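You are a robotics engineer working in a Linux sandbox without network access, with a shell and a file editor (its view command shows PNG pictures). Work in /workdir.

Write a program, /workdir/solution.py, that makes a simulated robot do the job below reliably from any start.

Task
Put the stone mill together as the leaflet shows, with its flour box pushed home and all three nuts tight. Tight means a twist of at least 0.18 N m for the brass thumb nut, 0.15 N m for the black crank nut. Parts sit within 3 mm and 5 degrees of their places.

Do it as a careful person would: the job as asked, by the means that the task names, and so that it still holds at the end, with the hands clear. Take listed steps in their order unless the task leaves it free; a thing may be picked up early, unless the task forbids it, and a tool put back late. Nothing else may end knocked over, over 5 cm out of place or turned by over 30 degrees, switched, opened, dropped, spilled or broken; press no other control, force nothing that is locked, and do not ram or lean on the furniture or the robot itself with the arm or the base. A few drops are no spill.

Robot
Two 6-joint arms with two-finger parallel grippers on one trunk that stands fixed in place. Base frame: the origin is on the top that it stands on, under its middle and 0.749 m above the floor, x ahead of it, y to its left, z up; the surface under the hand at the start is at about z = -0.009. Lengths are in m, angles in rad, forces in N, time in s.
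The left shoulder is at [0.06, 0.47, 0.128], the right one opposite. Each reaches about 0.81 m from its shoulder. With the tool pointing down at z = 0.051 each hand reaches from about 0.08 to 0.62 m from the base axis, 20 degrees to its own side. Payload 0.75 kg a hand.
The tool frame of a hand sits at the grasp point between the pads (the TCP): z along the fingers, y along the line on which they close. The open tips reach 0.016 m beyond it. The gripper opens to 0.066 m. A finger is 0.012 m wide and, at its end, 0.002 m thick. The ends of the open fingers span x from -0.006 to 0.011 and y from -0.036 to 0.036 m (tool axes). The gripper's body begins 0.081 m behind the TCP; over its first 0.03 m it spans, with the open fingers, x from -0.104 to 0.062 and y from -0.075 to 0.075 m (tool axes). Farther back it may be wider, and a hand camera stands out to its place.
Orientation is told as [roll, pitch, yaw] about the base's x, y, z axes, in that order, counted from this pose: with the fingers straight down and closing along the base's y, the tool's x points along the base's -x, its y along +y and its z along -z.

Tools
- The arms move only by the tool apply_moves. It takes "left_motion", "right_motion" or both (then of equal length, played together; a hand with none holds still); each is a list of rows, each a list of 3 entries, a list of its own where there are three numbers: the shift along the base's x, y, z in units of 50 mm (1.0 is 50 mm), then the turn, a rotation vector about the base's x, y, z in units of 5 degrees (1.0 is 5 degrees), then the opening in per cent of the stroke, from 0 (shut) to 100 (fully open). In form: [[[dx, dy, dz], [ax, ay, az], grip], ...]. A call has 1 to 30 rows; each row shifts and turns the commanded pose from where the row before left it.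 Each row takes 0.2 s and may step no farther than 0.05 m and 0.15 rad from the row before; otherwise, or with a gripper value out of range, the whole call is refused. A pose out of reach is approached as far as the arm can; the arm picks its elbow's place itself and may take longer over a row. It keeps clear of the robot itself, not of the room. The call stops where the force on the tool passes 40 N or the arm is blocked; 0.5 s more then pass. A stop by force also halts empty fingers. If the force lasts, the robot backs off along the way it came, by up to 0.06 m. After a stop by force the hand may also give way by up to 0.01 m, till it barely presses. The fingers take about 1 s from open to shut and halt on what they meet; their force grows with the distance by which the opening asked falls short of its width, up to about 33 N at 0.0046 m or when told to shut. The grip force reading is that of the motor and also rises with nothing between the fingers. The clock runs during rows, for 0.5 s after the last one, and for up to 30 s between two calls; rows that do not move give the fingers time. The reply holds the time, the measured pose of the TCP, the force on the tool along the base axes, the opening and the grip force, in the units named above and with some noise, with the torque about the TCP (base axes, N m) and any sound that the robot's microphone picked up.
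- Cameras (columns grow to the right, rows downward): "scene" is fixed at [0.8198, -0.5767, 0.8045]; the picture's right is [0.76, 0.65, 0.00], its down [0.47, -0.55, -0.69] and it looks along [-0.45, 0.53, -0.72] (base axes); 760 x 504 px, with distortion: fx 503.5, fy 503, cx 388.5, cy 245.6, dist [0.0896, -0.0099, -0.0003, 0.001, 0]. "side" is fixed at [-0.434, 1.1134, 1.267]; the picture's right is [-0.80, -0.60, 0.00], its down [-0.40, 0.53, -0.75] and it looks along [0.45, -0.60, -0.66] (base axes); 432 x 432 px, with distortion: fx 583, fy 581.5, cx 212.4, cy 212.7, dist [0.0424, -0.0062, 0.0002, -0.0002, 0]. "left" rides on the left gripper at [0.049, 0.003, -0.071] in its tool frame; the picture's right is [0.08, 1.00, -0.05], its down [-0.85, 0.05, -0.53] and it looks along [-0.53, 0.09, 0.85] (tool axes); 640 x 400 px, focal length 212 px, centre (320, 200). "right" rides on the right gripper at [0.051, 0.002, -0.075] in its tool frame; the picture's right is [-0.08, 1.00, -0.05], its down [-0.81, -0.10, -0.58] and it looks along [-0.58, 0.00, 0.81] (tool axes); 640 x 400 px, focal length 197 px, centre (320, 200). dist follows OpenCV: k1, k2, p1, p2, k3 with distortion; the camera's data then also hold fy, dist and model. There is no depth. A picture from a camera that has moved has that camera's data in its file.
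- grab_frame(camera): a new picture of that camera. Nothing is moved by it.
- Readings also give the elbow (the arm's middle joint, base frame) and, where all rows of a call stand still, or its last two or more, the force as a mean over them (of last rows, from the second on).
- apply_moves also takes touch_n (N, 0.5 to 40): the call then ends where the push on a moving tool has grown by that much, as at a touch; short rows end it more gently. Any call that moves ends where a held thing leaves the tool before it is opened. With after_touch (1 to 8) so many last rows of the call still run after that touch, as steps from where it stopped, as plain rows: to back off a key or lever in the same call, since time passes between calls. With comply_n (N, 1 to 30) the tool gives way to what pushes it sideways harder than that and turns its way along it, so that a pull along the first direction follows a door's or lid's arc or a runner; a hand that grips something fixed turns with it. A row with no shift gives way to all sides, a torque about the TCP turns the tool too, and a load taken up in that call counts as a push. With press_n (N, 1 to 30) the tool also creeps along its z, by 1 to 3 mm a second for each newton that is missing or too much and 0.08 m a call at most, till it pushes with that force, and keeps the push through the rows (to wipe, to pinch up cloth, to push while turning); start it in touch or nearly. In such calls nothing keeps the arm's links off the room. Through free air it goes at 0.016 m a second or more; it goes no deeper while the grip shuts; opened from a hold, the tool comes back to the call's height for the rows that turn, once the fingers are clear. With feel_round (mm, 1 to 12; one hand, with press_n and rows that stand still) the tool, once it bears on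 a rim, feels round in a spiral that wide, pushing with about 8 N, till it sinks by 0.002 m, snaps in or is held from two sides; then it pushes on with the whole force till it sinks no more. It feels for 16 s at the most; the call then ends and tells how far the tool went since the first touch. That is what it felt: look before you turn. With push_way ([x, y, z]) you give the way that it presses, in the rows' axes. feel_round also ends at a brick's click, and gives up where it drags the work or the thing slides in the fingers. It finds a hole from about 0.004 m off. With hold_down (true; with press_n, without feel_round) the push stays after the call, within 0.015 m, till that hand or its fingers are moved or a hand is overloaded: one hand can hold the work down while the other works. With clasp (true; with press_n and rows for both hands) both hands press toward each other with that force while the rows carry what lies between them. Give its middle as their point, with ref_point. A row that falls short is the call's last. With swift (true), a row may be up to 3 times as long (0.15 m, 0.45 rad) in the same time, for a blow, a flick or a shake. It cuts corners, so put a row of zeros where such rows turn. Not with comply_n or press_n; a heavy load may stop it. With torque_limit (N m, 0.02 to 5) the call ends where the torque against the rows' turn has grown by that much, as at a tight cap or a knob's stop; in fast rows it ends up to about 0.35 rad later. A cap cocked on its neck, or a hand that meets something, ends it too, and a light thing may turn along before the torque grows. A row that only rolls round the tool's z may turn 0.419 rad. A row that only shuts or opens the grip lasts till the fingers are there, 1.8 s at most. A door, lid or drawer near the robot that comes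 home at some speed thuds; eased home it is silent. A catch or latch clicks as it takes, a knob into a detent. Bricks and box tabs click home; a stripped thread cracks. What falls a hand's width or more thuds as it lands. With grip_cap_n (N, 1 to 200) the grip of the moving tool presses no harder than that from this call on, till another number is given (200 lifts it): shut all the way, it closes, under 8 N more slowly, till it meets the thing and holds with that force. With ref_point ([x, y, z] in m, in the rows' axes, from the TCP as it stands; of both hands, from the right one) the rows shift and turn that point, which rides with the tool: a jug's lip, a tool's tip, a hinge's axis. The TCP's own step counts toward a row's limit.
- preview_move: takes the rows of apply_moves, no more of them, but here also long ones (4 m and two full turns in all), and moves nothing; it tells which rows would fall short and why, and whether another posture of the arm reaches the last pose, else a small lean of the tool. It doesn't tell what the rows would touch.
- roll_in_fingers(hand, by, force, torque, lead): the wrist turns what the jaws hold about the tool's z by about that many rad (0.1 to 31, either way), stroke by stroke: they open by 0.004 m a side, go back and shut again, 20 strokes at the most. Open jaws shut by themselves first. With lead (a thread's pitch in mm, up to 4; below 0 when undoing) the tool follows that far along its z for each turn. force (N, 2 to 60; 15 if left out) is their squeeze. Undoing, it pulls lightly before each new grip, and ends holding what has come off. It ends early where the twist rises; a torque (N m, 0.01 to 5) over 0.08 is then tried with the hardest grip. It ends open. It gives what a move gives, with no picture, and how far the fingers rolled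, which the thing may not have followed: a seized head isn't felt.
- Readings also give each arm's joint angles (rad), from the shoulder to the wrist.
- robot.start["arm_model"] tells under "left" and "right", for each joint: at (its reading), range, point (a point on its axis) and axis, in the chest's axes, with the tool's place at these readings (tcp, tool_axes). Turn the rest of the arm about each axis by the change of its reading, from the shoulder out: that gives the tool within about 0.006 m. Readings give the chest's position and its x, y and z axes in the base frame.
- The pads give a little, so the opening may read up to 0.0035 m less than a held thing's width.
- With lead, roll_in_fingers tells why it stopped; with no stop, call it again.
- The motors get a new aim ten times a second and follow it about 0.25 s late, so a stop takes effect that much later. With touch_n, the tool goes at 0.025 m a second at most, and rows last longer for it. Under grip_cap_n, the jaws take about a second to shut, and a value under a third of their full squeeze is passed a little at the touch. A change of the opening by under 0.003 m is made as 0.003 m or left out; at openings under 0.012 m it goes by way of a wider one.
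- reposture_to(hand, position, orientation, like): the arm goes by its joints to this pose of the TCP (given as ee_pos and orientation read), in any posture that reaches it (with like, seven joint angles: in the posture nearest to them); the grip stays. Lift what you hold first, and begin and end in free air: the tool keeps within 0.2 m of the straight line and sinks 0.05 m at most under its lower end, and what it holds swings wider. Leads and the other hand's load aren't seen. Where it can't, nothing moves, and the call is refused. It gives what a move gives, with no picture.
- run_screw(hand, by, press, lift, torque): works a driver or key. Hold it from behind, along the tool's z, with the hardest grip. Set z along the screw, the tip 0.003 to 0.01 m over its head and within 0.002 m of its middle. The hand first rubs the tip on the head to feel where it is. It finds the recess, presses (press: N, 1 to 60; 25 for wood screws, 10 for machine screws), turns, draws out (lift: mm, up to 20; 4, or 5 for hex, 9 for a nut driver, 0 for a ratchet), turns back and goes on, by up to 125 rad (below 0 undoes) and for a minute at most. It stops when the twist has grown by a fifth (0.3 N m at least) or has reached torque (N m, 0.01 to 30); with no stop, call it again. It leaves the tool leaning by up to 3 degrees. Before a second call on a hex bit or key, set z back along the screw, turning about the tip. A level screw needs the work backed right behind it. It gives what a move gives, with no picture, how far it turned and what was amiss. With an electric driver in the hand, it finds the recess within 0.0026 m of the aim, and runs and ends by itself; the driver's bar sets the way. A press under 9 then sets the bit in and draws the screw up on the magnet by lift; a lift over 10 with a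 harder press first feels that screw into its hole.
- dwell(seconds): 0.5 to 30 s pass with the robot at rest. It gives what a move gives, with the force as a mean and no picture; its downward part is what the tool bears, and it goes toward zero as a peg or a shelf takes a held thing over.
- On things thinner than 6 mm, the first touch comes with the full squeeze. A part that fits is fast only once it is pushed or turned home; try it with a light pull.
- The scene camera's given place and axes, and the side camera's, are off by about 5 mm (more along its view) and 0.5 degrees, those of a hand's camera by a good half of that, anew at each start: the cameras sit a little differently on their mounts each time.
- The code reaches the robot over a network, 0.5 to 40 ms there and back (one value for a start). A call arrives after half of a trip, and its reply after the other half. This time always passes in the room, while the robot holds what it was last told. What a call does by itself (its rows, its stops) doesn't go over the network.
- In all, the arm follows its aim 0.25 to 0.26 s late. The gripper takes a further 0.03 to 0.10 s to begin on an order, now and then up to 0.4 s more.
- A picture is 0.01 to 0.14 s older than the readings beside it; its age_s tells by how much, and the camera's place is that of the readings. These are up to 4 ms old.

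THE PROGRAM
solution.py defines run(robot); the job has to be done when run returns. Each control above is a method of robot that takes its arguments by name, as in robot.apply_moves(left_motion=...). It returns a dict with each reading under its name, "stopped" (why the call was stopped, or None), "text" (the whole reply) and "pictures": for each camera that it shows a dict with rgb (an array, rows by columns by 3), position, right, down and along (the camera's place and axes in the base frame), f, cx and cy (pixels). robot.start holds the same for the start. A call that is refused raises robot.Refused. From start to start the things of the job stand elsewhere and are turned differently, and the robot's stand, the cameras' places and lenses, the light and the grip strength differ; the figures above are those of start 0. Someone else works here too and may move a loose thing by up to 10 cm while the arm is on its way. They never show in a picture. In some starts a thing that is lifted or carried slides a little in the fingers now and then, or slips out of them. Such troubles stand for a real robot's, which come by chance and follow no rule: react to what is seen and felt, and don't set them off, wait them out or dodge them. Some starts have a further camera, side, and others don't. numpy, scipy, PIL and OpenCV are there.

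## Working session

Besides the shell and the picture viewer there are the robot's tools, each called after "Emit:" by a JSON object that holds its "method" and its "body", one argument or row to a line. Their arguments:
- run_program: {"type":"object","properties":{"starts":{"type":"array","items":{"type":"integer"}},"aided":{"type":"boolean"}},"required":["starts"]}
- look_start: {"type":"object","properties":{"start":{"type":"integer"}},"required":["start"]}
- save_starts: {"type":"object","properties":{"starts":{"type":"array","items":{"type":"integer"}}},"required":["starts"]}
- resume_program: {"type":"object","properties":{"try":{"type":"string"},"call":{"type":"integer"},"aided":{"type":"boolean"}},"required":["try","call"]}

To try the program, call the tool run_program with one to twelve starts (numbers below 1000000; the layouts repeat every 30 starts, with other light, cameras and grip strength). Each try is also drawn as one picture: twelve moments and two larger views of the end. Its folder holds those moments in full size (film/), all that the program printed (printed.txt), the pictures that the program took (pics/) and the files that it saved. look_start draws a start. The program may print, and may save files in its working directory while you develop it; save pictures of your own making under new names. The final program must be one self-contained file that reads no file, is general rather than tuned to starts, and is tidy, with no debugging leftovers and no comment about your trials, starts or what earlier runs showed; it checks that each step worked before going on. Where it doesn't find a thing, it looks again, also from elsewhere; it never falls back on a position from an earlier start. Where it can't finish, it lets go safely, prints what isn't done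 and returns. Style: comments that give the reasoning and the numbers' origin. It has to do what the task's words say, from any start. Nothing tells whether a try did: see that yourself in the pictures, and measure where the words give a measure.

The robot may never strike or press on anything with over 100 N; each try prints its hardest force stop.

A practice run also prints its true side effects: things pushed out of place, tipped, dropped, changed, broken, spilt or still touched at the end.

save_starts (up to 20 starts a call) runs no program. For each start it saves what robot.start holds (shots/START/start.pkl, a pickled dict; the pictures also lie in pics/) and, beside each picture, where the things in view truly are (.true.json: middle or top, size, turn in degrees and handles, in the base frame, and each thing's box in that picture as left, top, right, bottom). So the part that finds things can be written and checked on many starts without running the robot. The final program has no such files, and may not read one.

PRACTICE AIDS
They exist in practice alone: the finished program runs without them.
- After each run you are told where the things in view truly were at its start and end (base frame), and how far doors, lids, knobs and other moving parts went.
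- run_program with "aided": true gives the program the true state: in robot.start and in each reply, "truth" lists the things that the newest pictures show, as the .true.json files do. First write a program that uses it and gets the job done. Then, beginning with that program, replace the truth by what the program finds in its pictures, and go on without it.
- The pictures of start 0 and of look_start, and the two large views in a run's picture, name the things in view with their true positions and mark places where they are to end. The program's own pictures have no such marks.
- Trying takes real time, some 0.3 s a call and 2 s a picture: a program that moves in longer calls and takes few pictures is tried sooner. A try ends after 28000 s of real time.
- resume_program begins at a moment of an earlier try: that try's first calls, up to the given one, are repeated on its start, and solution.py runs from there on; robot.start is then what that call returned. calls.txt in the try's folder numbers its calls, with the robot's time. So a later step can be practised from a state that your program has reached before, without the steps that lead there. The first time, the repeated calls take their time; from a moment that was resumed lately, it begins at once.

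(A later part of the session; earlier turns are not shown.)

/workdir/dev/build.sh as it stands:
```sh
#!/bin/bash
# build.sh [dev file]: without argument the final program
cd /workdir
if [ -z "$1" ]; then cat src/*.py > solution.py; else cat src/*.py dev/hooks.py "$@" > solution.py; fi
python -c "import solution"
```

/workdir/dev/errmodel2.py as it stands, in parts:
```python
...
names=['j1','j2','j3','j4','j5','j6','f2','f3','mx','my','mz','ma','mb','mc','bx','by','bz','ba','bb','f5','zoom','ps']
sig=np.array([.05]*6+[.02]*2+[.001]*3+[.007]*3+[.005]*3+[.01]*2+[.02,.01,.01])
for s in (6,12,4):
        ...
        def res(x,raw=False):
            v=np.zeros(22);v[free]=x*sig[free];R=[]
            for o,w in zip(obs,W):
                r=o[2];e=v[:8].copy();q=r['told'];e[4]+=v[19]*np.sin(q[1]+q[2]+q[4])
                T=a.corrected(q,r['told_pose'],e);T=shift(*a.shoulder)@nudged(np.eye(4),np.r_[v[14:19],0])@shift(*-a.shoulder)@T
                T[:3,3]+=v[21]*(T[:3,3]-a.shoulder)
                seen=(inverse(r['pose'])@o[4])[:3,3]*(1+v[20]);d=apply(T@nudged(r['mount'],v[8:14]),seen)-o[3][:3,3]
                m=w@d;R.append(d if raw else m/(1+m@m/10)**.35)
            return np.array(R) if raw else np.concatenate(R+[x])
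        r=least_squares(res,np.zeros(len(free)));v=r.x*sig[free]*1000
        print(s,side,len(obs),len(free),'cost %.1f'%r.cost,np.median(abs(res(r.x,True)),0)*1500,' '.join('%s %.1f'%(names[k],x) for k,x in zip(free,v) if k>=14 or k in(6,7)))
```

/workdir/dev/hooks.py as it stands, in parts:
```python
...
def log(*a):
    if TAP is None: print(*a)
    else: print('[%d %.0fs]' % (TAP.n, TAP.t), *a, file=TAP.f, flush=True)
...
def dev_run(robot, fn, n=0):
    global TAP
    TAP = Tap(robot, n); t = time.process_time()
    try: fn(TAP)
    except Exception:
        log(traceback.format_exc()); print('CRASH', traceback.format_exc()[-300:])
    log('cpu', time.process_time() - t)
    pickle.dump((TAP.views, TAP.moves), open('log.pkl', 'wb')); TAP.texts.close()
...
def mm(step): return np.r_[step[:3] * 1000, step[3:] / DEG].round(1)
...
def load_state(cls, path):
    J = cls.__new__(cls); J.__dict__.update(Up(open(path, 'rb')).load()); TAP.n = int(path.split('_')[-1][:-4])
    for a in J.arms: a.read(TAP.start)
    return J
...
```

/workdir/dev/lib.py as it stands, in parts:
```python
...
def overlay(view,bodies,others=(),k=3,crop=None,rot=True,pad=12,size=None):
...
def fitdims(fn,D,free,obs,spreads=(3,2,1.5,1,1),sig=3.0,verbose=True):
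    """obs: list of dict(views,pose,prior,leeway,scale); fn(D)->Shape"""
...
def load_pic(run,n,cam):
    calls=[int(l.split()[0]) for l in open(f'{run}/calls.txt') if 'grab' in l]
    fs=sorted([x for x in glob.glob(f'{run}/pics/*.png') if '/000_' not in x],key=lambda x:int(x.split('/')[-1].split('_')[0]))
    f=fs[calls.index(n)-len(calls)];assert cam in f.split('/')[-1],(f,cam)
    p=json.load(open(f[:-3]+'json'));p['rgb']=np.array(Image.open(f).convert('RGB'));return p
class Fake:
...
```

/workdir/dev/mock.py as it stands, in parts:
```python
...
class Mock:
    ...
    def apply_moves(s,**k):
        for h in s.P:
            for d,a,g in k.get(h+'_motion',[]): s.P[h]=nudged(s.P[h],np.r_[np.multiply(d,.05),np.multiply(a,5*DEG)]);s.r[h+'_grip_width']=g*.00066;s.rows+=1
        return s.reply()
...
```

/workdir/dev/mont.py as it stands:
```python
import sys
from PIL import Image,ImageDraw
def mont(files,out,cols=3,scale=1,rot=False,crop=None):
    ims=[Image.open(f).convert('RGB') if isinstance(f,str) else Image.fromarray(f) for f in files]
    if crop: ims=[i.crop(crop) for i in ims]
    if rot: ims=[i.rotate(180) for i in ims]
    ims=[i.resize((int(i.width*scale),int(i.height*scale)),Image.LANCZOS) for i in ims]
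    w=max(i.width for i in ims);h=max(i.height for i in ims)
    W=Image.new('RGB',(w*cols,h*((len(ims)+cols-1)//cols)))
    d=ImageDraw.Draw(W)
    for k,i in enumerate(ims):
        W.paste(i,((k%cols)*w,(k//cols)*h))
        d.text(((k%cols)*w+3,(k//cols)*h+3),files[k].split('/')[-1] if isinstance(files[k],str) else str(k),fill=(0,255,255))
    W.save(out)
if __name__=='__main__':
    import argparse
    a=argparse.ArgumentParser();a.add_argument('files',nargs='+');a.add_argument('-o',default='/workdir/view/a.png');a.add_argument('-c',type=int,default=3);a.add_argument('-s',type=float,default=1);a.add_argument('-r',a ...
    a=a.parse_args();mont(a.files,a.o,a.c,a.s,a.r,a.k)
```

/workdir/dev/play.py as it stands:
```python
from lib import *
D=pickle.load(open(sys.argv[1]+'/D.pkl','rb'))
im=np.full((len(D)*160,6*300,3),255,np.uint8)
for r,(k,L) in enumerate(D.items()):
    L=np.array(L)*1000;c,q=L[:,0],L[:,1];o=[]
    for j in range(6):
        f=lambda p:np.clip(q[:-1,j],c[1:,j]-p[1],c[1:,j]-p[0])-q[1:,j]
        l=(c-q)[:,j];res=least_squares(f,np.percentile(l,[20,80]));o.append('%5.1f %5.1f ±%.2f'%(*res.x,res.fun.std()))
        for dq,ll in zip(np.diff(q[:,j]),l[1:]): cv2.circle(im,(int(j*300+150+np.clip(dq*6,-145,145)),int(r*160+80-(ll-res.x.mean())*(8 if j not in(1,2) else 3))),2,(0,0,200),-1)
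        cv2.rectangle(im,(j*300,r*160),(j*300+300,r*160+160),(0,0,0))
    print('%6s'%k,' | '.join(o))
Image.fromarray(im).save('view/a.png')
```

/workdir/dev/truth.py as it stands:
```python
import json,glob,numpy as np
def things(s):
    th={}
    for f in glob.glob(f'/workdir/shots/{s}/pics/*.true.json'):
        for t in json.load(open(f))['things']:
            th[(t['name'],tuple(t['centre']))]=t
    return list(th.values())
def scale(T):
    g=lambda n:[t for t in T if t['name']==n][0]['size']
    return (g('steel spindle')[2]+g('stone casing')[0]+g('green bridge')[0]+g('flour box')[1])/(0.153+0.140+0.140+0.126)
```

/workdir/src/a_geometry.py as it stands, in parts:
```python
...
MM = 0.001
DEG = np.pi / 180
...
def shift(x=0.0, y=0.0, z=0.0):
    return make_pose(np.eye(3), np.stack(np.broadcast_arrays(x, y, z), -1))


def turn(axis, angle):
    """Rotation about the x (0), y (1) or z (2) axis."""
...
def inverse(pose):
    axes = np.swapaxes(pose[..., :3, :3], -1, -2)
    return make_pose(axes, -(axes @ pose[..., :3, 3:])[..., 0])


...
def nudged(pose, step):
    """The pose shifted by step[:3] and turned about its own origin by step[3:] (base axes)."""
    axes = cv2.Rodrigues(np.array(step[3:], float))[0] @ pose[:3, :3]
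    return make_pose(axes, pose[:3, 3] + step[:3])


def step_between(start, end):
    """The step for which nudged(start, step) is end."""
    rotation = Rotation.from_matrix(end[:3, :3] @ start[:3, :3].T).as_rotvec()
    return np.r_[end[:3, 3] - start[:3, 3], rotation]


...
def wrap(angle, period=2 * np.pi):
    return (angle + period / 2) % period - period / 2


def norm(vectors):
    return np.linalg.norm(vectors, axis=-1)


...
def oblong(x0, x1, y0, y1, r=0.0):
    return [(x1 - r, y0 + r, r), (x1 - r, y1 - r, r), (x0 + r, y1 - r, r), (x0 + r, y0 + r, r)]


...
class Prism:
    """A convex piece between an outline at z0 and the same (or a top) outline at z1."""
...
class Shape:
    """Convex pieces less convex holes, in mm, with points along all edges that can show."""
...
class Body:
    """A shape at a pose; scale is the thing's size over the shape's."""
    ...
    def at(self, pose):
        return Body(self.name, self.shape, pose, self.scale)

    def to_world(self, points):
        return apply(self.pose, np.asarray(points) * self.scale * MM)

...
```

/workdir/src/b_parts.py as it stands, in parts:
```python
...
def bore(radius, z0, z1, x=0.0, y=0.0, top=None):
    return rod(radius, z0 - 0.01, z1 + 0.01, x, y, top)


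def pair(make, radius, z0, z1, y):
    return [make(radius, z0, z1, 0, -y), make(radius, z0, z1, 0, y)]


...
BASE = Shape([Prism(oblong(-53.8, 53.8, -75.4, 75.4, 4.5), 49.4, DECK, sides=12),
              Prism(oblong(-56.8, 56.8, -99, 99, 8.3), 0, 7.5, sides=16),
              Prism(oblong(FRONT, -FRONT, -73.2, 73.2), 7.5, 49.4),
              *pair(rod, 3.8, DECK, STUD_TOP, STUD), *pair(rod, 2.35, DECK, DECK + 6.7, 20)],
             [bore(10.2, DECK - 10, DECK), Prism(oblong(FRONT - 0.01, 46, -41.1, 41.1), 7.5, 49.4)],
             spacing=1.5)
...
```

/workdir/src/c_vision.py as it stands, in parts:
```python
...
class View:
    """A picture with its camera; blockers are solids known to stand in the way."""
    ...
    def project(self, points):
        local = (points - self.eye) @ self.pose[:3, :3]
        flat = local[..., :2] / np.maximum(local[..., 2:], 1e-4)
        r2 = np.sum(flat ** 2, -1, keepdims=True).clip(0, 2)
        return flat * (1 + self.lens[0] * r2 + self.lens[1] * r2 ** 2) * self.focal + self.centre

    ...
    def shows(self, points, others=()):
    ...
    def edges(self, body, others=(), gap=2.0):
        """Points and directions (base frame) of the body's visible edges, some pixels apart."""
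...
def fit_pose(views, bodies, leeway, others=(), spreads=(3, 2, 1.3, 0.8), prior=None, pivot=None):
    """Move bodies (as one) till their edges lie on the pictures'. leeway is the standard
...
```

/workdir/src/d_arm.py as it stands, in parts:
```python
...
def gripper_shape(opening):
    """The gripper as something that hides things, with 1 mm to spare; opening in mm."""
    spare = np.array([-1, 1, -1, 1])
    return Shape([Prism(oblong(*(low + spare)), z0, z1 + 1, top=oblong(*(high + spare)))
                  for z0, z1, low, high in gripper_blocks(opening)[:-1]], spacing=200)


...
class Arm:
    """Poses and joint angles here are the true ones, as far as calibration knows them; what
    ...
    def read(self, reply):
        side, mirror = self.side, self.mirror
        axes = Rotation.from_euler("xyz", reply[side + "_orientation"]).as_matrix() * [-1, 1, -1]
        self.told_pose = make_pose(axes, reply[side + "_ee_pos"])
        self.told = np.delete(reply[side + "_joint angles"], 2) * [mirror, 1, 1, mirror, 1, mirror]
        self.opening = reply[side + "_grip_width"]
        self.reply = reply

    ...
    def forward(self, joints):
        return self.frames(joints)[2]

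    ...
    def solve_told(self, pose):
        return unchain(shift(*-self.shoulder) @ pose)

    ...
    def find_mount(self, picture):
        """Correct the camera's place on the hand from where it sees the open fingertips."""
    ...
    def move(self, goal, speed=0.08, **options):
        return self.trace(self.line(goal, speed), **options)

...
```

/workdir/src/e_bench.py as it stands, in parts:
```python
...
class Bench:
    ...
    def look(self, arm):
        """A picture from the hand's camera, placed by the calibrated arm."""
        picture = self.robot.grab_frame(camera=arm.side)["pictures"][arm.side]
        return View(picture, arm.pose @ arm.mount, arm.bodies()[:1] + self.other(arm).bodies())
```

```bash
cd /workdir && python dev/play.py runs/015_start9
```

```text
     3  -3.9   3.5 ±1.28 | -38.0  -1.6 ±0.94 | -16.1   0.3 ±2.98 |  -3.4   4.1 ±2.40 |  -5.1   2.6 ±3.61 |  -4.0   3.6 ±3.10
     6  -3.6   3.6 ±1.67 | -39.9  -1.1 ±0.94 | -15.0   4.0 ±3.17 |  -5.5   3.6 ±2.85 |  -8.5   1.2 ±3.50 |  -3.3   3.4 ±3.18
   3x3  -3.7   3.8 ±1.73 | -39.8  -1.8 ±1.37 | -17.4   1.2 ±3.64 |  -3.3   3.0 ±3.25 |  -7.6   3.6 ±3.69 |  -1.6   5.3 ±3.23
    12  -3.4   3.4 ±1.46 | -38.4  -1.7 ±2.38 | -18.9   0.0 ±6.25 |  -3.4   2.2 ±2.60 |  -4.7   5.5 ±4.71 |  -2.9   2.5 ±3.51
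 6rest  -3.3   3.2 ±1.70 | -40.6  -3.3 ±1.41 | -12.6  -1.5 ±3.36 |  -2.1   2.5 ±2.66 |  -4.2  -0.7 ±3.32 |  -2.7   2.1 ±2.90
   rot  -2.9   4.0 ±1.11 | -40.9  -1.3 ±1.02 | -18.9   1.6 ±2.43 |  -4.7   2.6 ±2.48 |  -6.3   6.1 ±2.70 |  -4.0   5.1 ±3.26
 rot10  -4.4   6.0 ±0.96 | -40.7  -5.8 ±0.75 | -15.7   0.8 ±2.22 |  -5.7   3.8 ±2.79 |  -6.8   1.5 ±2.74 |  -3.8   4.3 ±2.56
```

View /workdir/view/a.png

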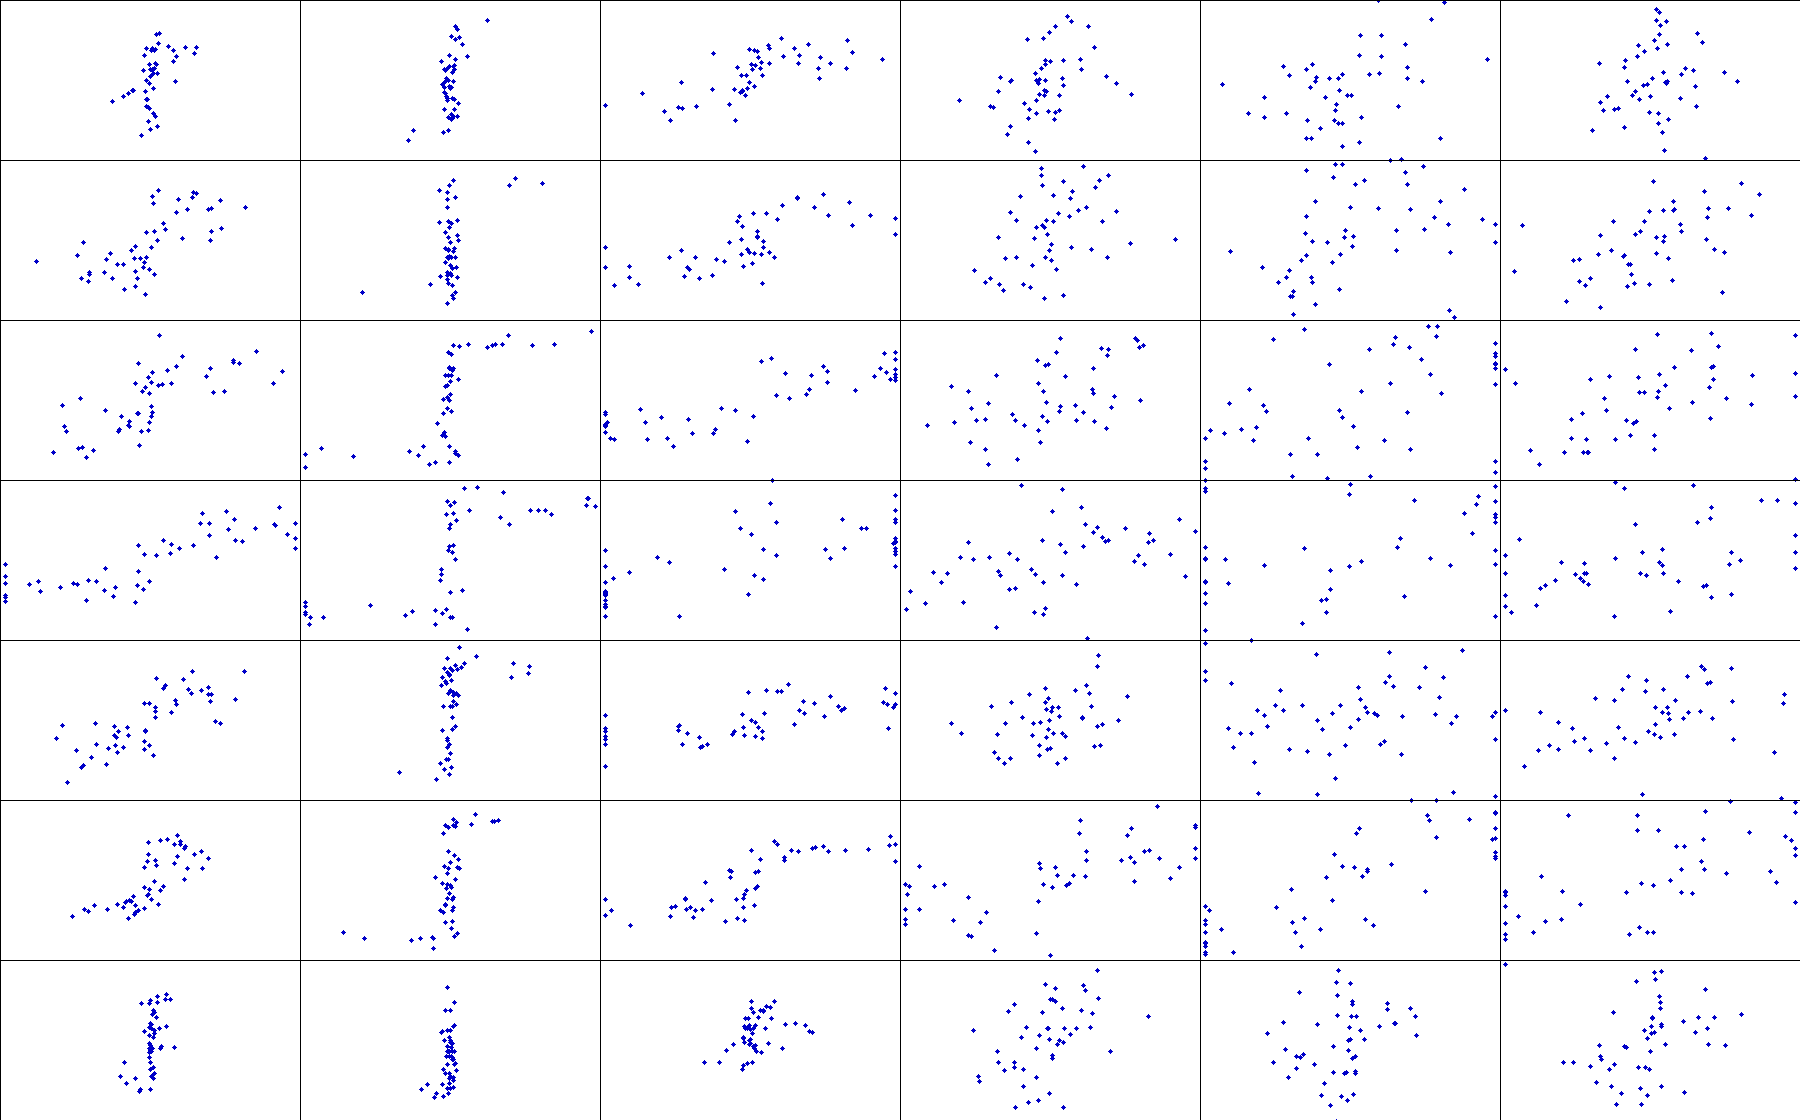

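```bash
cd /workdir && cat > dev/play2.py <<'E'
from lib import *
D=pickle.load(open(sys.argv[1]+'/D.pkl','rb'))
for k,L in D.items():
    L=np.array(L)*1000;c,q=L[:,0],L[:,1];l=(c-q)[1:];dq=np.diff(q,axis=0);dc=np.diff(c,axis=0)
    print(k)
    if k in('6','12'):
        for i in range(16):print(dc[i].round(1),dq[i].round(1),l[i].round(1))
    R=[]
    for j in range(6):
        A=np.c_[np.ones(50),np.sign(dq[:,j]),dc];m=abs(dq[:,j])>.3;x=np.linalg.lstsq(A[m],l[m,j],rcond=None)[0];r=(l[:,j]-A@x)*m;R.append(r)
        if k=='12':print(j,x,r[m].std().round(2),m.sum(),np.corrcoef(r[1:],r[:-1])[0,1].round(2))
    if k=='12':print(np.corrcoef(R))
E
python dev/play2.py runs/015_start9
```

```text
3
6
[ -5.4  17.5 -38.7  -0.2  27.9  -8.1] [ -2.5  -0.5 -18.6  -0.9  15.   -3. ] [ -0.7  -7.  -20.3   0.6   9.1  -4.3]
[ -7.7 -19.   17.9   7.1  -2.8  -3.3] [-5.4  0.2 -1.2  3.4  2.4 -8.2] [ -3.1 -26.2  -1.2   4.3   3.9   0.7]
[-10.8  -5.7  -2.5   3.1   0.5  -8.3] [-12.    1.2   2.3   4.7   1.   -6.4] [ -1.8 -33.1  -6.    2.7   3.3  -1.2]
[ 16.1  -2.   -3.8 -12.    6.8  12.1] [10.3 -0.3 -0.1 -8.6 12.4 12.3] [  4.  -34.9  -9.8  -0.7  -2.3  -1.4]
[-13.6  13.7 -28.2   9.9  20.  -13.2] [ -7.2   0.1 -20.1   6.1  12.2  -9.9] [ -2.4 -21.4 -17.9   3.1   5.6  -4.8]
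[-11.7 -10.8   6.2  10.1   9.1 -10.4] [-10.1   0.2  -1.4   7.6  16.4 -12.7] [ -4.1 -32.4 -10.3   5.6  -1.7  -2.5]
[-4.2 -6.1 -7.8 -3.9 16.7 -8. ] [-6.6 -3.2  2.1  3.6  8.7 -8.7] [ -1.6 -35.2 -20.2  -1.8   6.4  -1.8]
[ -2.8  22.3 -23.2  -2.    7.7  -4.4] [ -3.2   1.2 -22.6  -0.8   9.3  -4.3] [ -1.2 -14.1 -20.8  -3.1   4.8  -1.9]
[ -3.7   8.4   5.4   5.  -19.5   0.2] [-2.6 -1.7 -1.   0.6 -6.4 -2.4] [ -2.3  -4.  -14.4   1.4  -8.3   0.8]
[-12.   15.2 -12.4  13.2  -1.8 -17.6] [-10.   11.   -8.4   8.2  -6.3 -11.8] [ -4.3   0.1 -18.4   6.4  -3.8  -5.1]
[ 16.6  -0.2  -5.2 -13.5   4.3  24.6] [ 7.   0.6 -6.3 -2.9  0.1  9.2] [  5.3  -0.7 -17.3  -4.1   0.4  10.2]
[ -3.5 -18.7  39.2   7.9 -22.7  -0.6] [ 0.7  1.4 12.3  1.5 -9.4 10.7] [  1.1 -20.8   9.6   2.3 -12.9  -1.1]
[  4.6  18.2 -16.2   3.3   3.6  -0. ] [ 5.4 -0.1  3.2 -1.5 -2.9  3.8] [ 0.3 -2.4 -9.8  7.1 -6.4 -5. ]
[ 13.3  10.1  -3.  -12.6  -3.8  12.7] [ 9.7  9.9  0.4  2.3 -7.4  3.9] [  3.8  -2.3 -13.2  -7.8  -2.8   3.8]
[  6.1 -21.8  36.9  -7.8 -17.5   3.2] [ 4.8 -0.3 16.6 -9.8 -9.6  5. ] [  5.1 -23.8   7.   -5.8 -10.7   2. ]
[-15.5   0.2 -10.2  12.4  15.2 -18.3] [ -4.2   0.7   1.3  -1.4  -1.2 -10.7] [ -6.2 -24.3  -4.5   8.    5.8  -5.6]
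3x3
12
[ 25.4  35.5 -53.2 -13.3  33.1  31.3] [ 25.8   0.7 -41.2 -10.   29.2  35. ] [  1.5  -1.  -20.7  -0.2   7.6  -1.3]
[-10.7   3.5  33.7   9.9 -42.4   2.4] [ -5.8   8.4   3.5   5.8 -19.7   2. ] [ -3.4  -5.9   9.4   3.8 -15.1  -0.9]
[ -9.4 -22.7  61.5  15.4 -33.3 -19.9] [-10.2  -1.6  73.3  17.3 -44.6 -17.5] [ -2.6 -27.   -2.4   1.9  -3.8  -3.4]
[ 21.4 -35.3  57.7 -22.1 -22.3  19.7] [ 12.8 -23.3  52.3 -14.4 -16.4   7.2] [  6.1 -39.1   3.   -5.9  -9.7   9. ]
[-17.6  12.7   4.6  -5.2 -26.8  -8. ] [ -8.9  -1.4   4.5  -6.8 -26.5   1.5] [ -2.6 -25.    3.1  -4.3 -10.   -0.5]
[-20.5 -23.3   3.7  19.    9.4 -18.9] [-20.2 -13.2  12.5  14.7  -0.1 -21.8] [ -3.  -35.1  -5.8   0.   -0.5   2.4]
[-25.7 -28.2  33.1  19.3  -5.4 -17.7] [-24.1 -27.8  33.9  16.6  -7.7 -14.8] [ -4.6 -35.5  -6.6   2.7   1.8  -0.6]
[ 13.8  27.2 -63.3 -16.   36.    5.9] [  7.3   0.1 -44.6 -12.8  26.5  10.2] [  1.8  -8.3 -25.4  -0.5  11.3  -4.9]
[ 29.6 -30.7  45.9 -26.3 -19.7  30.7] [ 26.8  -1.2  19.4 -20.7  -3.9  18.6] [  4.6 -37.7   1.1  -6.   -4.6   7.3]
[ 12.2  28.1 -15.    1.2 -10.   -1.9] [ 13.1  -0.1   0.8  -3.  -14.2   9. ] [  3.8  -9.5 -14.7  -1.8  -0.4  -3.6]
[ 22.2 -29.5  18.9 -19.9   5.2  17.9] [ 22.8   0.1  -2.5 -19.5   9.   13.6] [  3.1 -39.1   6.7  -2.2  -4.2   0.8]
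[-18.8  23.6 -10.5   1.7  -5.2  -6.6] [-12.7  -0.    2.2   2.   -4.7  -5.8] [ -2.9 -15.5  -5.9  -2.5  -4.7  -0. ]
[  7.1 -30.2  25.6   8.3  14.6  -2.8] [ 3.3 -7.4 18.5  0.4  7.9 -0.6] [  0.8 -38.4   1.1   5.4   2.   -2.2]
[  5.5  37.6 -57.6 -16.2  16.6   4. ] [  4.8  -0.4 -35.3  -8.2  10.7   4.8] [  1.5  -0.4 -21.2  -2.5   7.8  -2.9]
[-32.8   0.  -12.5  22.4  21.1 -32.8] [-29.3   3.2 -20.   22.6  27.4 -36.1] [ -2.   -3.5 -13.7  -2.7   1.6   0.3]
[-29.5 -15.3  33.6  14.  -28.  -43.5] [-27.1   1.   23.9   7.9 -27.  -37.2] [ -4.4 -19.8  -4.1   3.4   0.6  -6. ]
0 [ 0.14  1.89  0.08 -0.04 -0.03  0.02 -0.03  0.01] 1.49 49 0.09
1 [-19.06   5.53   0.02   0.35  -0.07   0.05   0.03   0.06] 7.75 43 0.5
2 [-8.76  1.33 -0.08 -0.03  0.13 -0.15 -0.06 -0.09] 6.67 49 0.43
3 [-0.7   1.71 -0.01  0.08  0.07  0.11  0.08  0.04] 2.55 50 -0.06
4 [-0.39  0.88  0.03  0.02 -0.01  0.01  0.12  0.04] 4.58 47 0.24
5 [-0.39 -0.84 -0.03 -0.14 -0.09  0.03 -0.08  0.2 ] 2.98 50 0.17
[[ 1.    0.14 -0.23 -0.62  0.1   0.51]
 [ 0.14  1.   -0.37 -0.2   0.24  0.51]
 [-0.23 -0.37  1.    0.25 -0.85 -0.19]
 [-0.62 -0.2   0.25  1.   -0.06 -0.6 ]
 [ 0.1   0.24 -0.85 -0.06  1.   -0.03]
 [ 0.51  0.51 -0.19 -0.6  -0.03  1.  ]]
6rest
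rot
rot10
```

```bash
cd /workdir && cat > /tmp/t.py <<'E'
import sys;sys.path.insert(0,'/workdir/dev')
from lib import *
for r,s in(('runs/013_start9',9),('runs/011_start6',6)):
  V,M=pickle.load(open(r+'/log.pkl','rb'))
  for side in('left','right'):
    a=Arm(Fake(s),side)
    E=np.array([wrap(a.solve_told(v['told_pose'])-v['told']) for v in V if v['side']==side and v['told'][4]>.3])*1000;print(side,len(E),E.mean(0),E.std(0))
    E=np.array([step_between(v['told_pose'],a.forward(v['told'])) for v in V if v['side']==side])*1000;print(side,len(E),E.mean(0),E.std(0))
print(Fake(9).start['right_ee_pos'],Fake(9).start['right_orientation'],Fake(9).start['right_joint angles'],Fake(9).start['right_elbow'])
E
python /tmp/t.py; ls runs/007_start0 runs/006_start0; tail -5 runs/015_start9/calls.txt
```

```text
left 20 [ 0.17  0.14 -1.69  0.22  1.44 -0.43] [0.83 0.82 1.09 1.38 1.46 1.46]
left 20 [-0.11  0.03 -0.37 -0.34 -0.08 -0.5 ] [0.31 0.22 0.36 1.4  0.95 1.15]
right 10 [-0.38  0.07 -1.99 -0.25  0.9   0.86] [0.62 0.79 0.87 2.25 1.66 2.27]
right 10 [-0.24  0.01 -0.51 -0.35 -0.18  0.67] [0.26 0.25 0.4  1.24 1.07 0.64]
left 37 [ 0.05 -0.13  0.39  0.51 -0.23 -0.54] [0.75 0.98 1.18 1.04 1.46 1.22]
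left 39 [-0.09 -0.13  0.03  0.08  0.34 -0.42] [0.23 0.23 0.29 1.18 1.12 0.96]
right 35 [ 0.17  0.3  -0.16 -0.18 -0.09  1.31] [0.83 1.3  2.21 1.37 1.67 1.38]
right 42 [-0.03 -0.1   0.08 -0.33  0.01  0.7 ] [0.29 0.25 0.33 1.07 1.27 1.21]
[0.3184, -0.1559, 0.2848] [-0.01, 0.007, -0.002] [0.881, 0.202, 0.0, 1.117, 0.0, 1.834, 0.883] [0.1351, -0.3781, 0.4099]
runs/006_start0:
calls.txt
cm.pkl
film
film.png
log.pkl
pics
printed.txt
solution.py

runs/007_start0:
calls.txt
film
film.png
out.txt
pics
printed.txt
solution.py
357 316.1 s apply_moves
358 316.8 s apply_moves
359 317.5 s apply_moves
360 318.2 s apply_moves
361 319.0 s apply_moves
```

```bash
cd /workdir && cat > dev/x_noise.py <<'E'
def main(tap):
    J = load_state(Hands, '/workdir/runs/013_start9/state_115.pkl'); a = J.arms[0]
    a.move(shift(z=.0) @ a.pose); P0 = a.pose; J.mill = J.mill[:1]
    for k in range(36):
        s = np.r_[.2, .2, 0, 0, 0, 0] * MM if k < 18 else np.r_[.2, -.2, 0, 0, 0, 0] * MM * (1 if k < 30 else 8)
        a.aim = nudged(a.aim, s)
        a.read(tap.apply_moves(left_motion=[[list(s[:3] / .05), list(s[3:] / 5 / DEG), a.grip]]))
        r = a.reply; v = J.look(a)
        f = fit_pose([v], J.mill, [.003] * 3 + [.008] * 3, spreads=(3, 1.5, .8, .8)); T = J.mill[0].pose @ inverse(f.pose) @ a.pose
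        log(np.array(r['left_joint angles']) * 1000, np.array(r['left_ee_pos']) * 1000, np.array(r['left_orientation']) * 1000, mm(step_between(P0, a.pose))[:3], mm(step_between(P0, T))[:3])
def run(robot): dev_run(robot, main)
E
dev/build.sh dev/x_noise.py
```

```text
(no output)
```

Emit:
{"method": "resume_program", "body": {
  "try": "013_start9",
  "call": 115,
  "aided": true
}}

```text
start 9: the program ran to its end; ended at 341 s after 73 calls; force stops 0; side effects: none; picture: runs/016_start9/film.png
truly, at the start (base frame, m): flour box middle [0.537, -0.044, 0.018], turned -131.0 degrees; brass bush middle [0.269, -0.05, 0.011], turned 40.0 degrees; grey bed stone middle [0.243, 0.338, 0.007], turned 28.0 degrees; steel spindle middle [0.414, -0.052, 0.073], turned -78.0 degrees; beige runner stone middle [0.205, 0.006, 0.008], turned 102.0 degrees; stone casing middle [0.51, 0.169, 0.02], turned -33.0 degrees; wooden hopper middle [0.186, 0.156, 0.02], turned 12.0 degrees; black pillar middle [0.301, 0.287, 0.02], turned 70.0 degrees; black pillar middle [0.087, 0.264, 0.02], turned 178.0 degrees; green bridge middle [0.206, -0.117, 0.004], turned 105.0 degrees; orange crank middle [0.453, -0.318, 0.024], turned 117.0 degrees; brass thumb nut middle [0.203, -0.229, 0.006], turned -21.0 degrees; brass thumb nut middle [0.108, -0.023, 0.006], turned 10.0 degrees; black crank nut middle [0.262, 0.466, 0.008], turned 48.0 degrees; spindle block middle [0.414, -0.052, 0.012], turned -74.0 degrees
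truly, at the end (base frame, m): flour box middle [0.537, -0.044, 0.018], turned -131.0 degrees; brass bush middle [0.361, 0.134, 0.061], turned 61.0 degrees; grey bed stone middle [0.243, 0.338, 0.007], turned 28.0 degrees; steel spindle middle [0.414, -0.052, 0.073], turned -78.0 degrees; beige runner stone middle [0.205, 0.006, 0.008], turned 102.0 degrees; stone casing middle [0.51, 0.169, 0.02], turned -33.0 degrees; wooden hopper middle [0.186, 0.156, 0.02], turned 12.0 degrees; black pillar middle [0.301, 0.287, 0.02], turned 70.0 degrees; black pillar middle [0.087, 0.264, 0.02], turned 178.0 degrees; green bridge middle [0.206, -0.117, 0.004], turned 105.0 degrees; orange crank middle [0.453, -0.318, 0.024], turned 117.0 degrees; brass thumb nut middle [0.203, -0.229, 0.006], turned -21.0 degrees; brass thumb nut middle [0.108, -0.023, 0.006], turned 10.0 degrees; black crank nut middle [0.262, 0.466, 0.008], turned 48.0 degrees; spindle block middle [0.414, -0.052, 0.012], turned -74.0 degrees; leaflet middle [0.517, 0.493, 0.128], turned -73.0 degrees
```

```bash
cd /workdir; cat runs/016*/out.log | cut -c1-230
```

```text
[118 313s] [ 810.  241.    0. 1623.   47. 1121. 2320.] [362.9 140.3 121.1] [ -84.  138. 1522.] [0. 0. 0.] [-0.1 -0.2 -0.8]
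[120 314s] [ 810.  241.    0. 1623.   47. 1121. 2320.] [362.9 140.3 121.1] [ -84.  138. 1522.] [0. 0. 0.] [-0.1 -0.2 -0.8]
[122 315s] [ 810.  241.    0. 1623.   47. 1121. 2320.] [362.9 140.3 121.1] [ -84.  138. 1522.] [0. 0. 0.] [-0.1 -0.2 -0.8]
[124 316s] [ 810.  241.    0. 1623.   47. 1121. 2320.] [362.9 140.3 121.1] [ -84.  138. 1522.] [0. 0. 0.] [-0.1 -0.3 -0.8]
[126 316s] [ 810.  241.    0. 1623.   47. 1121. 2320.] [362.9 140.3 121.1] [ -84.  138. 1522.] [0. 0. 0.] [-0.  -0.3 -0.8]
[128 317s] [ 808.  241.    0. 1623.   47. 1121. 2320.] [363.3 140.7 121.1] [ -84.  138. 1523.] [0.4 0.4 0. ] [ 0.2  0.1 -1. ]
[130 318s] [ 808.  241.    0. 1623.   47. 1121. 2320.] [363.3 140.7 121.1] [ -84.  138. 1523.] [0.4 0.4 0. ] [ 0.3  0.1 -1. ]
[132 319s] [ 808.  241.    0. 1623.   47. 1121. 2320.] [363.3 140.7 121.1] [ -84.  138. 1523.] [0.4 0.4 0. ] [ 0.3  0.1 -1. ]
[134 320s] [ 808.  241.    0. 1623.   47. 1121. 2320.] [363.3 140.7 121.1] [ -84.  138. 1523.] [0.4 0.4 0. ] [ 0.3  0.1 -1. ]
[136 320s] [ 806.  241.    0. 1623.   47. 1121. 2320.] [364.  141.3 121.1] [ -84.  138. 1525.] [ 1.1  1.  -0. ] [ 0.8  0.5 -0.6]
[138 321s] [ 806.  241.    0. 1623.   47. 1121. 2320.] [364.  141.3 121.1] [ -84.  138. 1525.] [ 1.1  1.  -0. ] [ 0.9  0.5 -0.6]
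[140 322s] [ 805.  241.    0. 1623.   47. 1121. 2318.] [364.5 141.8 121.1] [ -84.  138. 1525.] [ 1.6  1.5 -0. ] [ 1.3  0.9 -1. ]
[142 323s] [ 805.  241.    0. 1623.   47. 1121. 2318.] [364.5 141.8 121.1] [ -84.  138. 1525.] [ 1.6  1.5 -0. ] [ 1.3  0.9 -1. ]
[144 324s] [ 803.  241.    0. 1623.   47. 1121. 2316.] [364.9 142.2 120.9] [ -85.  138. 1525.] [ 2.   1.9 -0.2] [ 2.   1.5 -0.8]
[146 324s] [ 803.  241.    0. 1623.   47. 1121. 2316.] [364.9 142.2 120.9] [ -85.  138. 1525.] [ 2.   1.9 -0.2] [ 2.   1.6 -0.7]
[148 325s] [ 801.  241.    0. 1623.   47. 1121. 2314.] [365.6 142.9 121. ] [ -86.  138. 1523.] [ 2.7  2.6 -0.1] [ 2.7  2.  -1. ]
[150 326s] [ 801.  241.    0. 1623.   47. 1121. 2314.] [365.6 142.9 121.1] [ -86.  138. 1526.] [ 2.7  2.6 -0. ] [ 2.7  2.  -1. ]
[152 327s] [ 801.  241.    0. 1623.   47. 1121. 2314.] [365.6 142.9 121.1] [ -86.  138. 1526.] [ 2.7  2.6 -0. ] [ 2.7  2.  -1. ]
[154 328s] [ 801.  241.    0. 1623.   47. 1121. 2314.] [365.6 142.9 121.1] [ -86.  138. 1526.] [ 2.7  2.6 -0. ] [ 2.7  2.  -0.9]
[156 328s] [ 801.  241.    0. 1623.   47. 1121. 2313.] [365.9 143.  121.2] [ -86.  138. 1526.] [3.  2.7 0. ] [ 2.9  2.  -1. ]
[158 329s] [ 799.  241.    0. 1621.   47. 1121. 2313.] [366.3 142.9 121.7] [ -86.  138. 1526.] [3.5 2.6 0.6] [ 3.3  2.2 -0.2]
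[160 330s] [ 799.  241.    0. 1621.   47. 1121. 2313.] [366.4 142.9 121.7] [ -86.  138. 1526.] [3.6 2.6 0.6] [3.3 2.2 0.1]
[162 331s] [ 799.  241.    0. 1620.   47. 1121. 2313.] [366.7 142.4 122.3] [ -89.  140. 1524.] [3.9 2.1 1.2] [3.8 1.6 0.3]
[164 332s] [ 799.  241.    0. 1620.   47. 1121. 2313.] [366.8 142.4 122.4] [ -89.  140. 1524.] [4.  2.1 1.3] [3.9 1.6 0.5]
[166 332s] [ 799.  241.    0. 1616.   47. 1121. 2313.] [367.6 141.9 123.4] [ -91.  141. 1524.] [4.8 1.6 2.3] [4.6 1.3 1.8]
[168 333s] [ 799.  241.    0. 1616.   47. 1121. 2313.] [367.6 141.9 123.4] [ -91.  141. 1524.] [4.8 1.6 2.3] [4.6 1.1 1.7]
[170 334s] [ 799.  241.    0. 1616.   47. 1121. 2313.] [367.6 141.9 123.4] [ -91.  141. 1524.] [4.8 1.6 2.3] [4.6 1.2 2. ]
[172 335s] [ 799.  241.    0. 1616.   47. 1121. 2313.] [367.6 141.9 123.4] [ -91.  141. 1524.] [4.8 1.6 2.3] [4.6 1.2 2.1]
[174 336s] [ 799.  241.    0. 1613.   47. 1122. 2313.] [368.3 141.4 124.8] [ -93.  145. 1524.] [5.6 1.1 3.6] [5.3 0.3 2.9]
[176 336s] [ 799.  241.    0. 1613.   47. 1122. 2313.] [368.3 141.4 124.8] [ -93.  145. 1524.] [5.6 1.1 3.6] [5.3 0.3 2.9]
[178 337s] [ 799.  241.    0. 1606.   47. 1124. 2313.] [369.1 140.6 126.4] [ -96.  147. 1524.] [6.4 0.3 5.2] [ 6.  -0.3  4.4]
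[180 338s] [ 799.  241.    0. 1592.   47. 1131. 2313.] [371.  138.3 131. ] [-102.  152. 1522.] [ 8.4 -2.   9.8] [ 8.1 -2.3  8.9]
[182 339s] [ 799.  241.    0. 1580.   47. 1136. 2313.] [372.5 136.7 134.7] [-106.  157. 1522.] [10.  -3.6 13.5] [ 9.7 -4.  12.6]
[184 340s] [ 799.  248.    0. 1569.   47. 1140. 2313.] [373.9 134.8 135.2] [-106.  157. 1522.] [11.4 -5.5 14. ] [11.2 -5.4 13.2]
[186 340s] [ 799.  255.    0. 1559.   47. 1143. 2313.] [375.8 133.3 135.5] [-106.  159. 1520.] [13.4 -7.  14.2] [12.9 -7.2 13.5]
[188 341s] [ 798.  262.    0. 1550.   47. 1145. 2311.] [377.7 132.4 134.8] [-107.  159. 1522.] [15.2 -7.9 13.5] [15.  -8.2 12.7]
[188 341s] cpu 2.248502637
```

```bash
cd /workdir && cat > /tmp/t.py <<'E'
import sys;sys.path.insert(0,'/workdir/dev')
from lib import *
C=[]
for r in('runs/013_start9','runs/013_start2'):
  V,M=pickle.load(open(r+'/log.pkl','rb'))
  for v in V:
    if v['n']<40 or not v['mill']:continue
    b=Body('base',BASE,*v['mill'][0][1:]);w=View(load_pic(r,v['n'],v['side']),v['pose'],[Body('g',gripper_shape(round(v['opening']*1000)),v['tool'])])
    for y in(-56,56):
        p=b.to_world([[0,y,163]])
        if w.shows(p)[0]:
            L=norm(np.subtract(*w.project(b.to_world([[0,y,153],[0,y,173]]))));C.append((L,w,b,p))
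C.sort(key=lambda c:-c[0]);ims=[]
for L,w,b,p in C[:10]:
    b=b.at(fit_pose([w],[b],[.004]*3+[.01]*3,spreads=(5,3,2,1)).pose);c=np.clip(w.project(p)[0],30,w.size-30).astype(int);ims.append(overlay(w,[b],crop=(*(c-30),*(c+30)),size=380))
mont(ims,'view/a.png',5)
E
python /tmp/t.py
```

```text
(no output)
```

View /workdir/view/a.png

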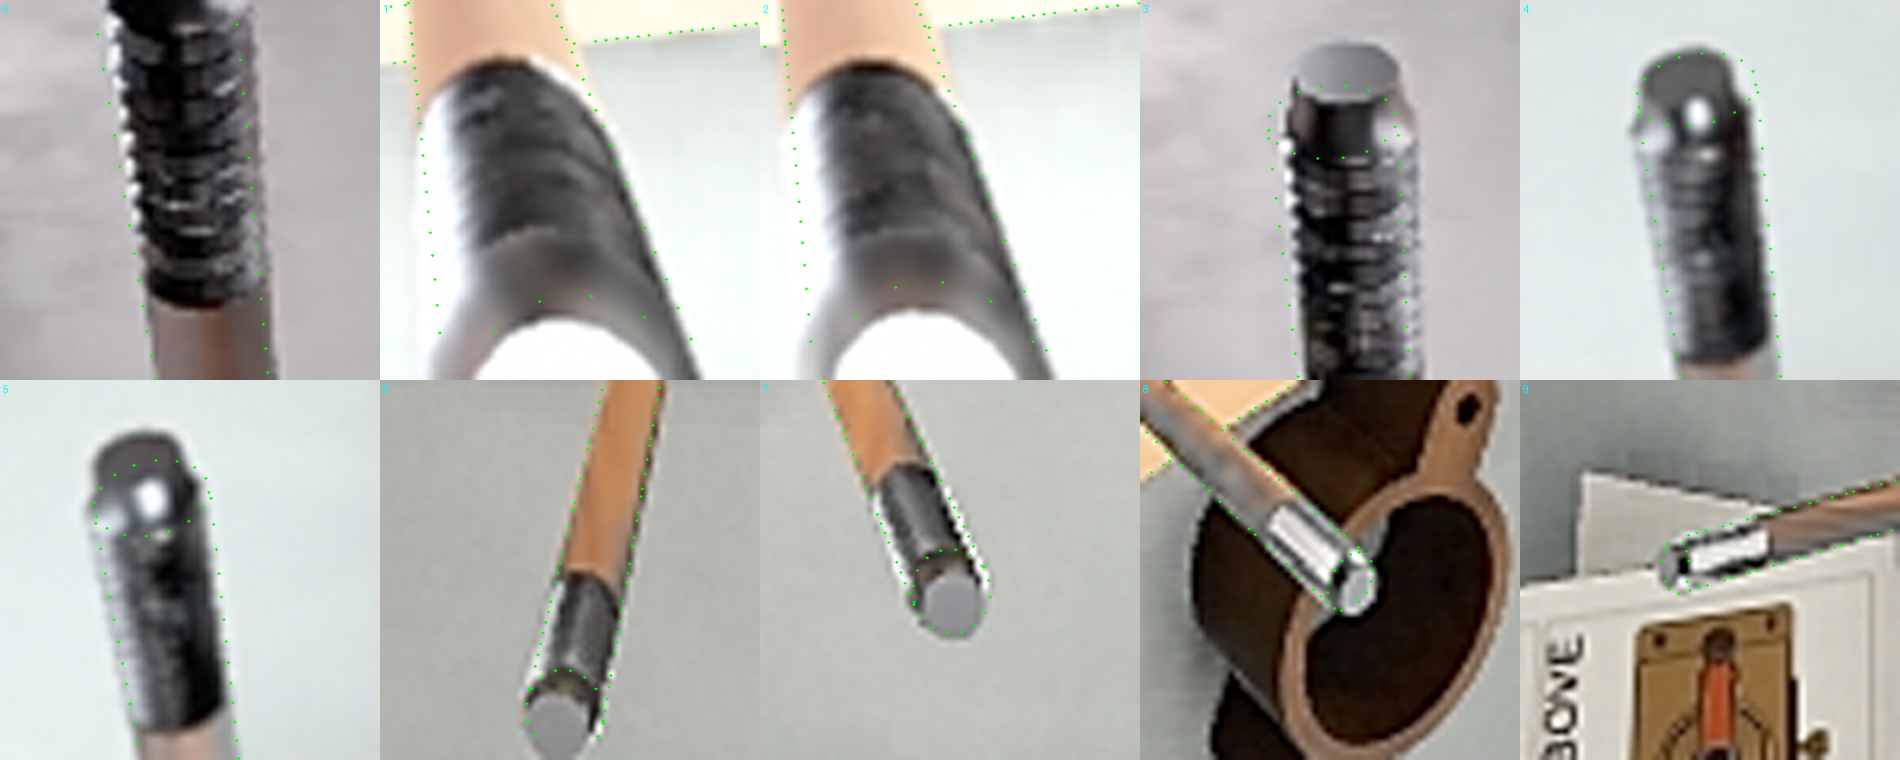

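```bash
cd /workdir && cat > dev/fitbase3.py <<'E'
from lib import *
class N:
    def __init__(s,d): s.__dict__.update(d)
def base(D):
    d=N(D)
    return Shape([Prism(oblong(-d.tx,d.tx,-d.ty,d.ty,4.5),d.z1,d.H,sides=12),Prism(oblong(-d.px,d.px,-d.py,d.py,8.3),0,d.pt,sides=16),Prism(oblong(-d.wx,d.wx,-d.wy,d.wy),d.pt,d.z1),
      *pair(rod,d.sr,d.H,d.s1,d.sy),*pair(rod,d.r2,d.s1,d.s2,d.sy),*pair(rod,d.dr,d.H,d.H+d.dh,d.dy)],[bore(d.hr,d.H-12,d.H),Prism(oblong(-d.wx-.01,46,-d.oy,d.oy),d.pt,d.z1)],1.0)
D=dict(tx=53.8,ty=75.4,z1=49.4,H=65,px=56.8,py=99,pt=7.5,wx=51.3,wy=73.2,sr=3.8,s1=166,s2=169.5,r2=3,sy=56,dr=2.35,dh=6.7,dy=20,hr=10.2,oy=41.1)
obs=[]
for r in('runs/013_start9','runs/013_start2','runs/011_start6','runs/011_start4','runs/011_start12'):
  V,M=pickle.load(open(r+'/log.pkl','rb'))
  for v in V:
    if not v['mill'] or ('what' in v and v['what'][0]!='base'):continue
    P,sc=V[-1]['mill'][0][1:]
    if P[0,0]<0:P=P@turn(2,np.pi)
    b=Body('base',base(D) if not obs else obs[0]['S'],P,sc);w=View(load_pic(r,v['n'],v['side']),v['pose'],[Body('g',gripper_shape(round(v['opening']*1000)),v['tool'])])
    if len(w.edges(b)[0])<200:continue
    f=fit_pose([w],[b],[.01]*3+[.03]*3,spreads=(6,4,3,2,1))
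    if f.support>.6:obs.append(dict(views=[w],pose=f.pose,prior=f.pose,leeway=[.01]*3+[.03]*3,scale=sc,S=b.shape))
print(len(obs))
D=fitdims(base,D,[k for k in D if k!='sy'],obs,spreads=(2,1.5,1,1,.8))
E
python dev/fitbase3.py
cat > /tmp/t.py <<'E'
import sys;sys.path.insert(0,'/workdir/dev')
from lib import *
E=[]
for s in range(30):
    for h in('left','right'):
        a=Arm(Fake(s),h);sup,m=a.find_mount(a.robot.start['pictures'][h]);E.append(np.r_[step_between(a.mount,m)*1000,sup*100])
print(np.median(E,0),np.std(E,0))
E
python /tmp/t.py; sed -i 's/\[.001\]\*3+\[.007\]/[.004]*3+[.007]/; s/for free in (range(14).*/for free in (list(range(6))+list(range(8,19)),list(range(6))+list(range(8,19))+[20]):/; s/if k>=14 or k in(6,7)/if k>=8/' dev/errmodel2.py; sed -i 's/e=v\[:8\].copy()/e=np.r_[v[:8],[0]*5]/' dev/errmodel2.py; python dev/errmodel2.py
```

```text
124
support 0.708 0.557
tx=53.99(0.03), ty=75.63(0.04), z1=49.26(0.09), H=64.81(0.09), px=57.02(0.05), py=99.11(0.07), pt=7.44(0.05), wx=51.44(0.05), wy=73.27(0.06), sr=3.71(0.01), s1=166.70(0.15), s2=168.98(0.15), r2=3.07(0.03), dr=2.08(0.05), dh=6.01(0.14), dy=20.08(0.07), hr=9.76(0.05), oy=41.16(0.06)
[ 0.19 -0.71 -0.65  0.2  -0.03  0.33 97.58] [2.41 1.75 3.03 1.78 1.56 3.5  1.98]
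6 left 23 17 cost 93.3 [0.81 0.86 0.81] mx 0.0 my 1.7 mz 0.5 ma 4.7 mb -1.1 mc -0.1 bx -9.0 by -0.5 bz 1.9 ba 7.0 bb -2.2
6 left 23 18 cost 89.2 [0.91 0.82 1.08] mx 1.0 my 1.8 mz -2.4 ma 4.5 mb -3.5 mc -0.2 bx -9.0 by -0.5 bz 2.4 ba 7.9 bb -1.2 zoom 18.6
6 right 26 17 cost 72.8 [0.42 0.57 0.8 ] mx -0.6 my -1.5 mz 0.7 ma -2.0 mb 4.1 mc 0.9 bx 3.0 by -0.1 bz -0.3 ba 2.3 bb 8.4
6 right 26 18 cost 68.1 [0.6  0.65 0.75] mx -0.1 my -1.4 mz -1.4 ma -1.5 mb 4.7 mc 0.8 bx 2.7 by -0.9 bz -0.7 ba 6.3 bb 5.0 zoom 15.1
12 left 30 17 cost 69.0 [0.57 0.43 0.48] mx 0.6 my -0.4 mz 0.2 ma -2.8 mb -3.0 mc 0.7 bx -5.1 by 0.5 bz 0.2 ba 0.7 bb -4.5
12 left 30 18 cost 66.1 [0.6  0.38 0.67] mx 0.9 my -0.4 mz -1.5 ma -2.8 mb -2.2 mc 0.7 bx -5.2 by 0.7 bz 0.4 ba 0.2 bb -5.2 zoom 11.7
12 right 20 17 cost 80.8 [1.41 0.52 1.04] mx -0.5 my -0.6 mz -0.8 ma -1.2 mb 7.4 mc 1.3 bx -9.1 by 4.5 bz -0.5 ba -2.2 bb 1.3
12 right 20 18 cost 73.7 [1.16 0.72 1.2 ] mx 0.2 my -0.8 mz -2.8 ma -3.5 mb 4.9 mc 1.3 bx -10.8 by 6.6 bz 0.2 ba -9.3 bb -3.3 zoom 18.3
4 left 24 17 cost 82.2 [0.59 0.73 0.82] mx 0.5 my 0.4 mz -1.6 ma 2.6 mb -5.6 mc -1.0 bx -11.7 by 2.2 bz -1.7 ba -1.4 bb -4.0
4 left 24 18 cost 81.0 [0.56 0.71 0.77] mx 0.8 my 0.5 mz -2.6 ma 2.9 mb -5.6 mc -1.1 bx -11.8 by 2.3 bz -1.5 ba -1.0 bb -4.4 zoom 7.7
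4 right 24 17 cost 65.1 [0.4  0.69 0.54] mx 1.4 my 0.2 mz 0.5 ma 0.0 mb -3.0 mc -0.2 bx -3.3 by -2.3 bz 0.6 ba 3.6 bb -12.0
4 right 24 18 cost 64.3 [0.52 0.61 0.45] mx 1.5 my 0.1 mz -0.1 ma -0.2 mb -2.8 mc -0.2 bx -3.5 by -2.5 bz 0.7 ba 5.4 bb -13.3 zoom 4.8
```

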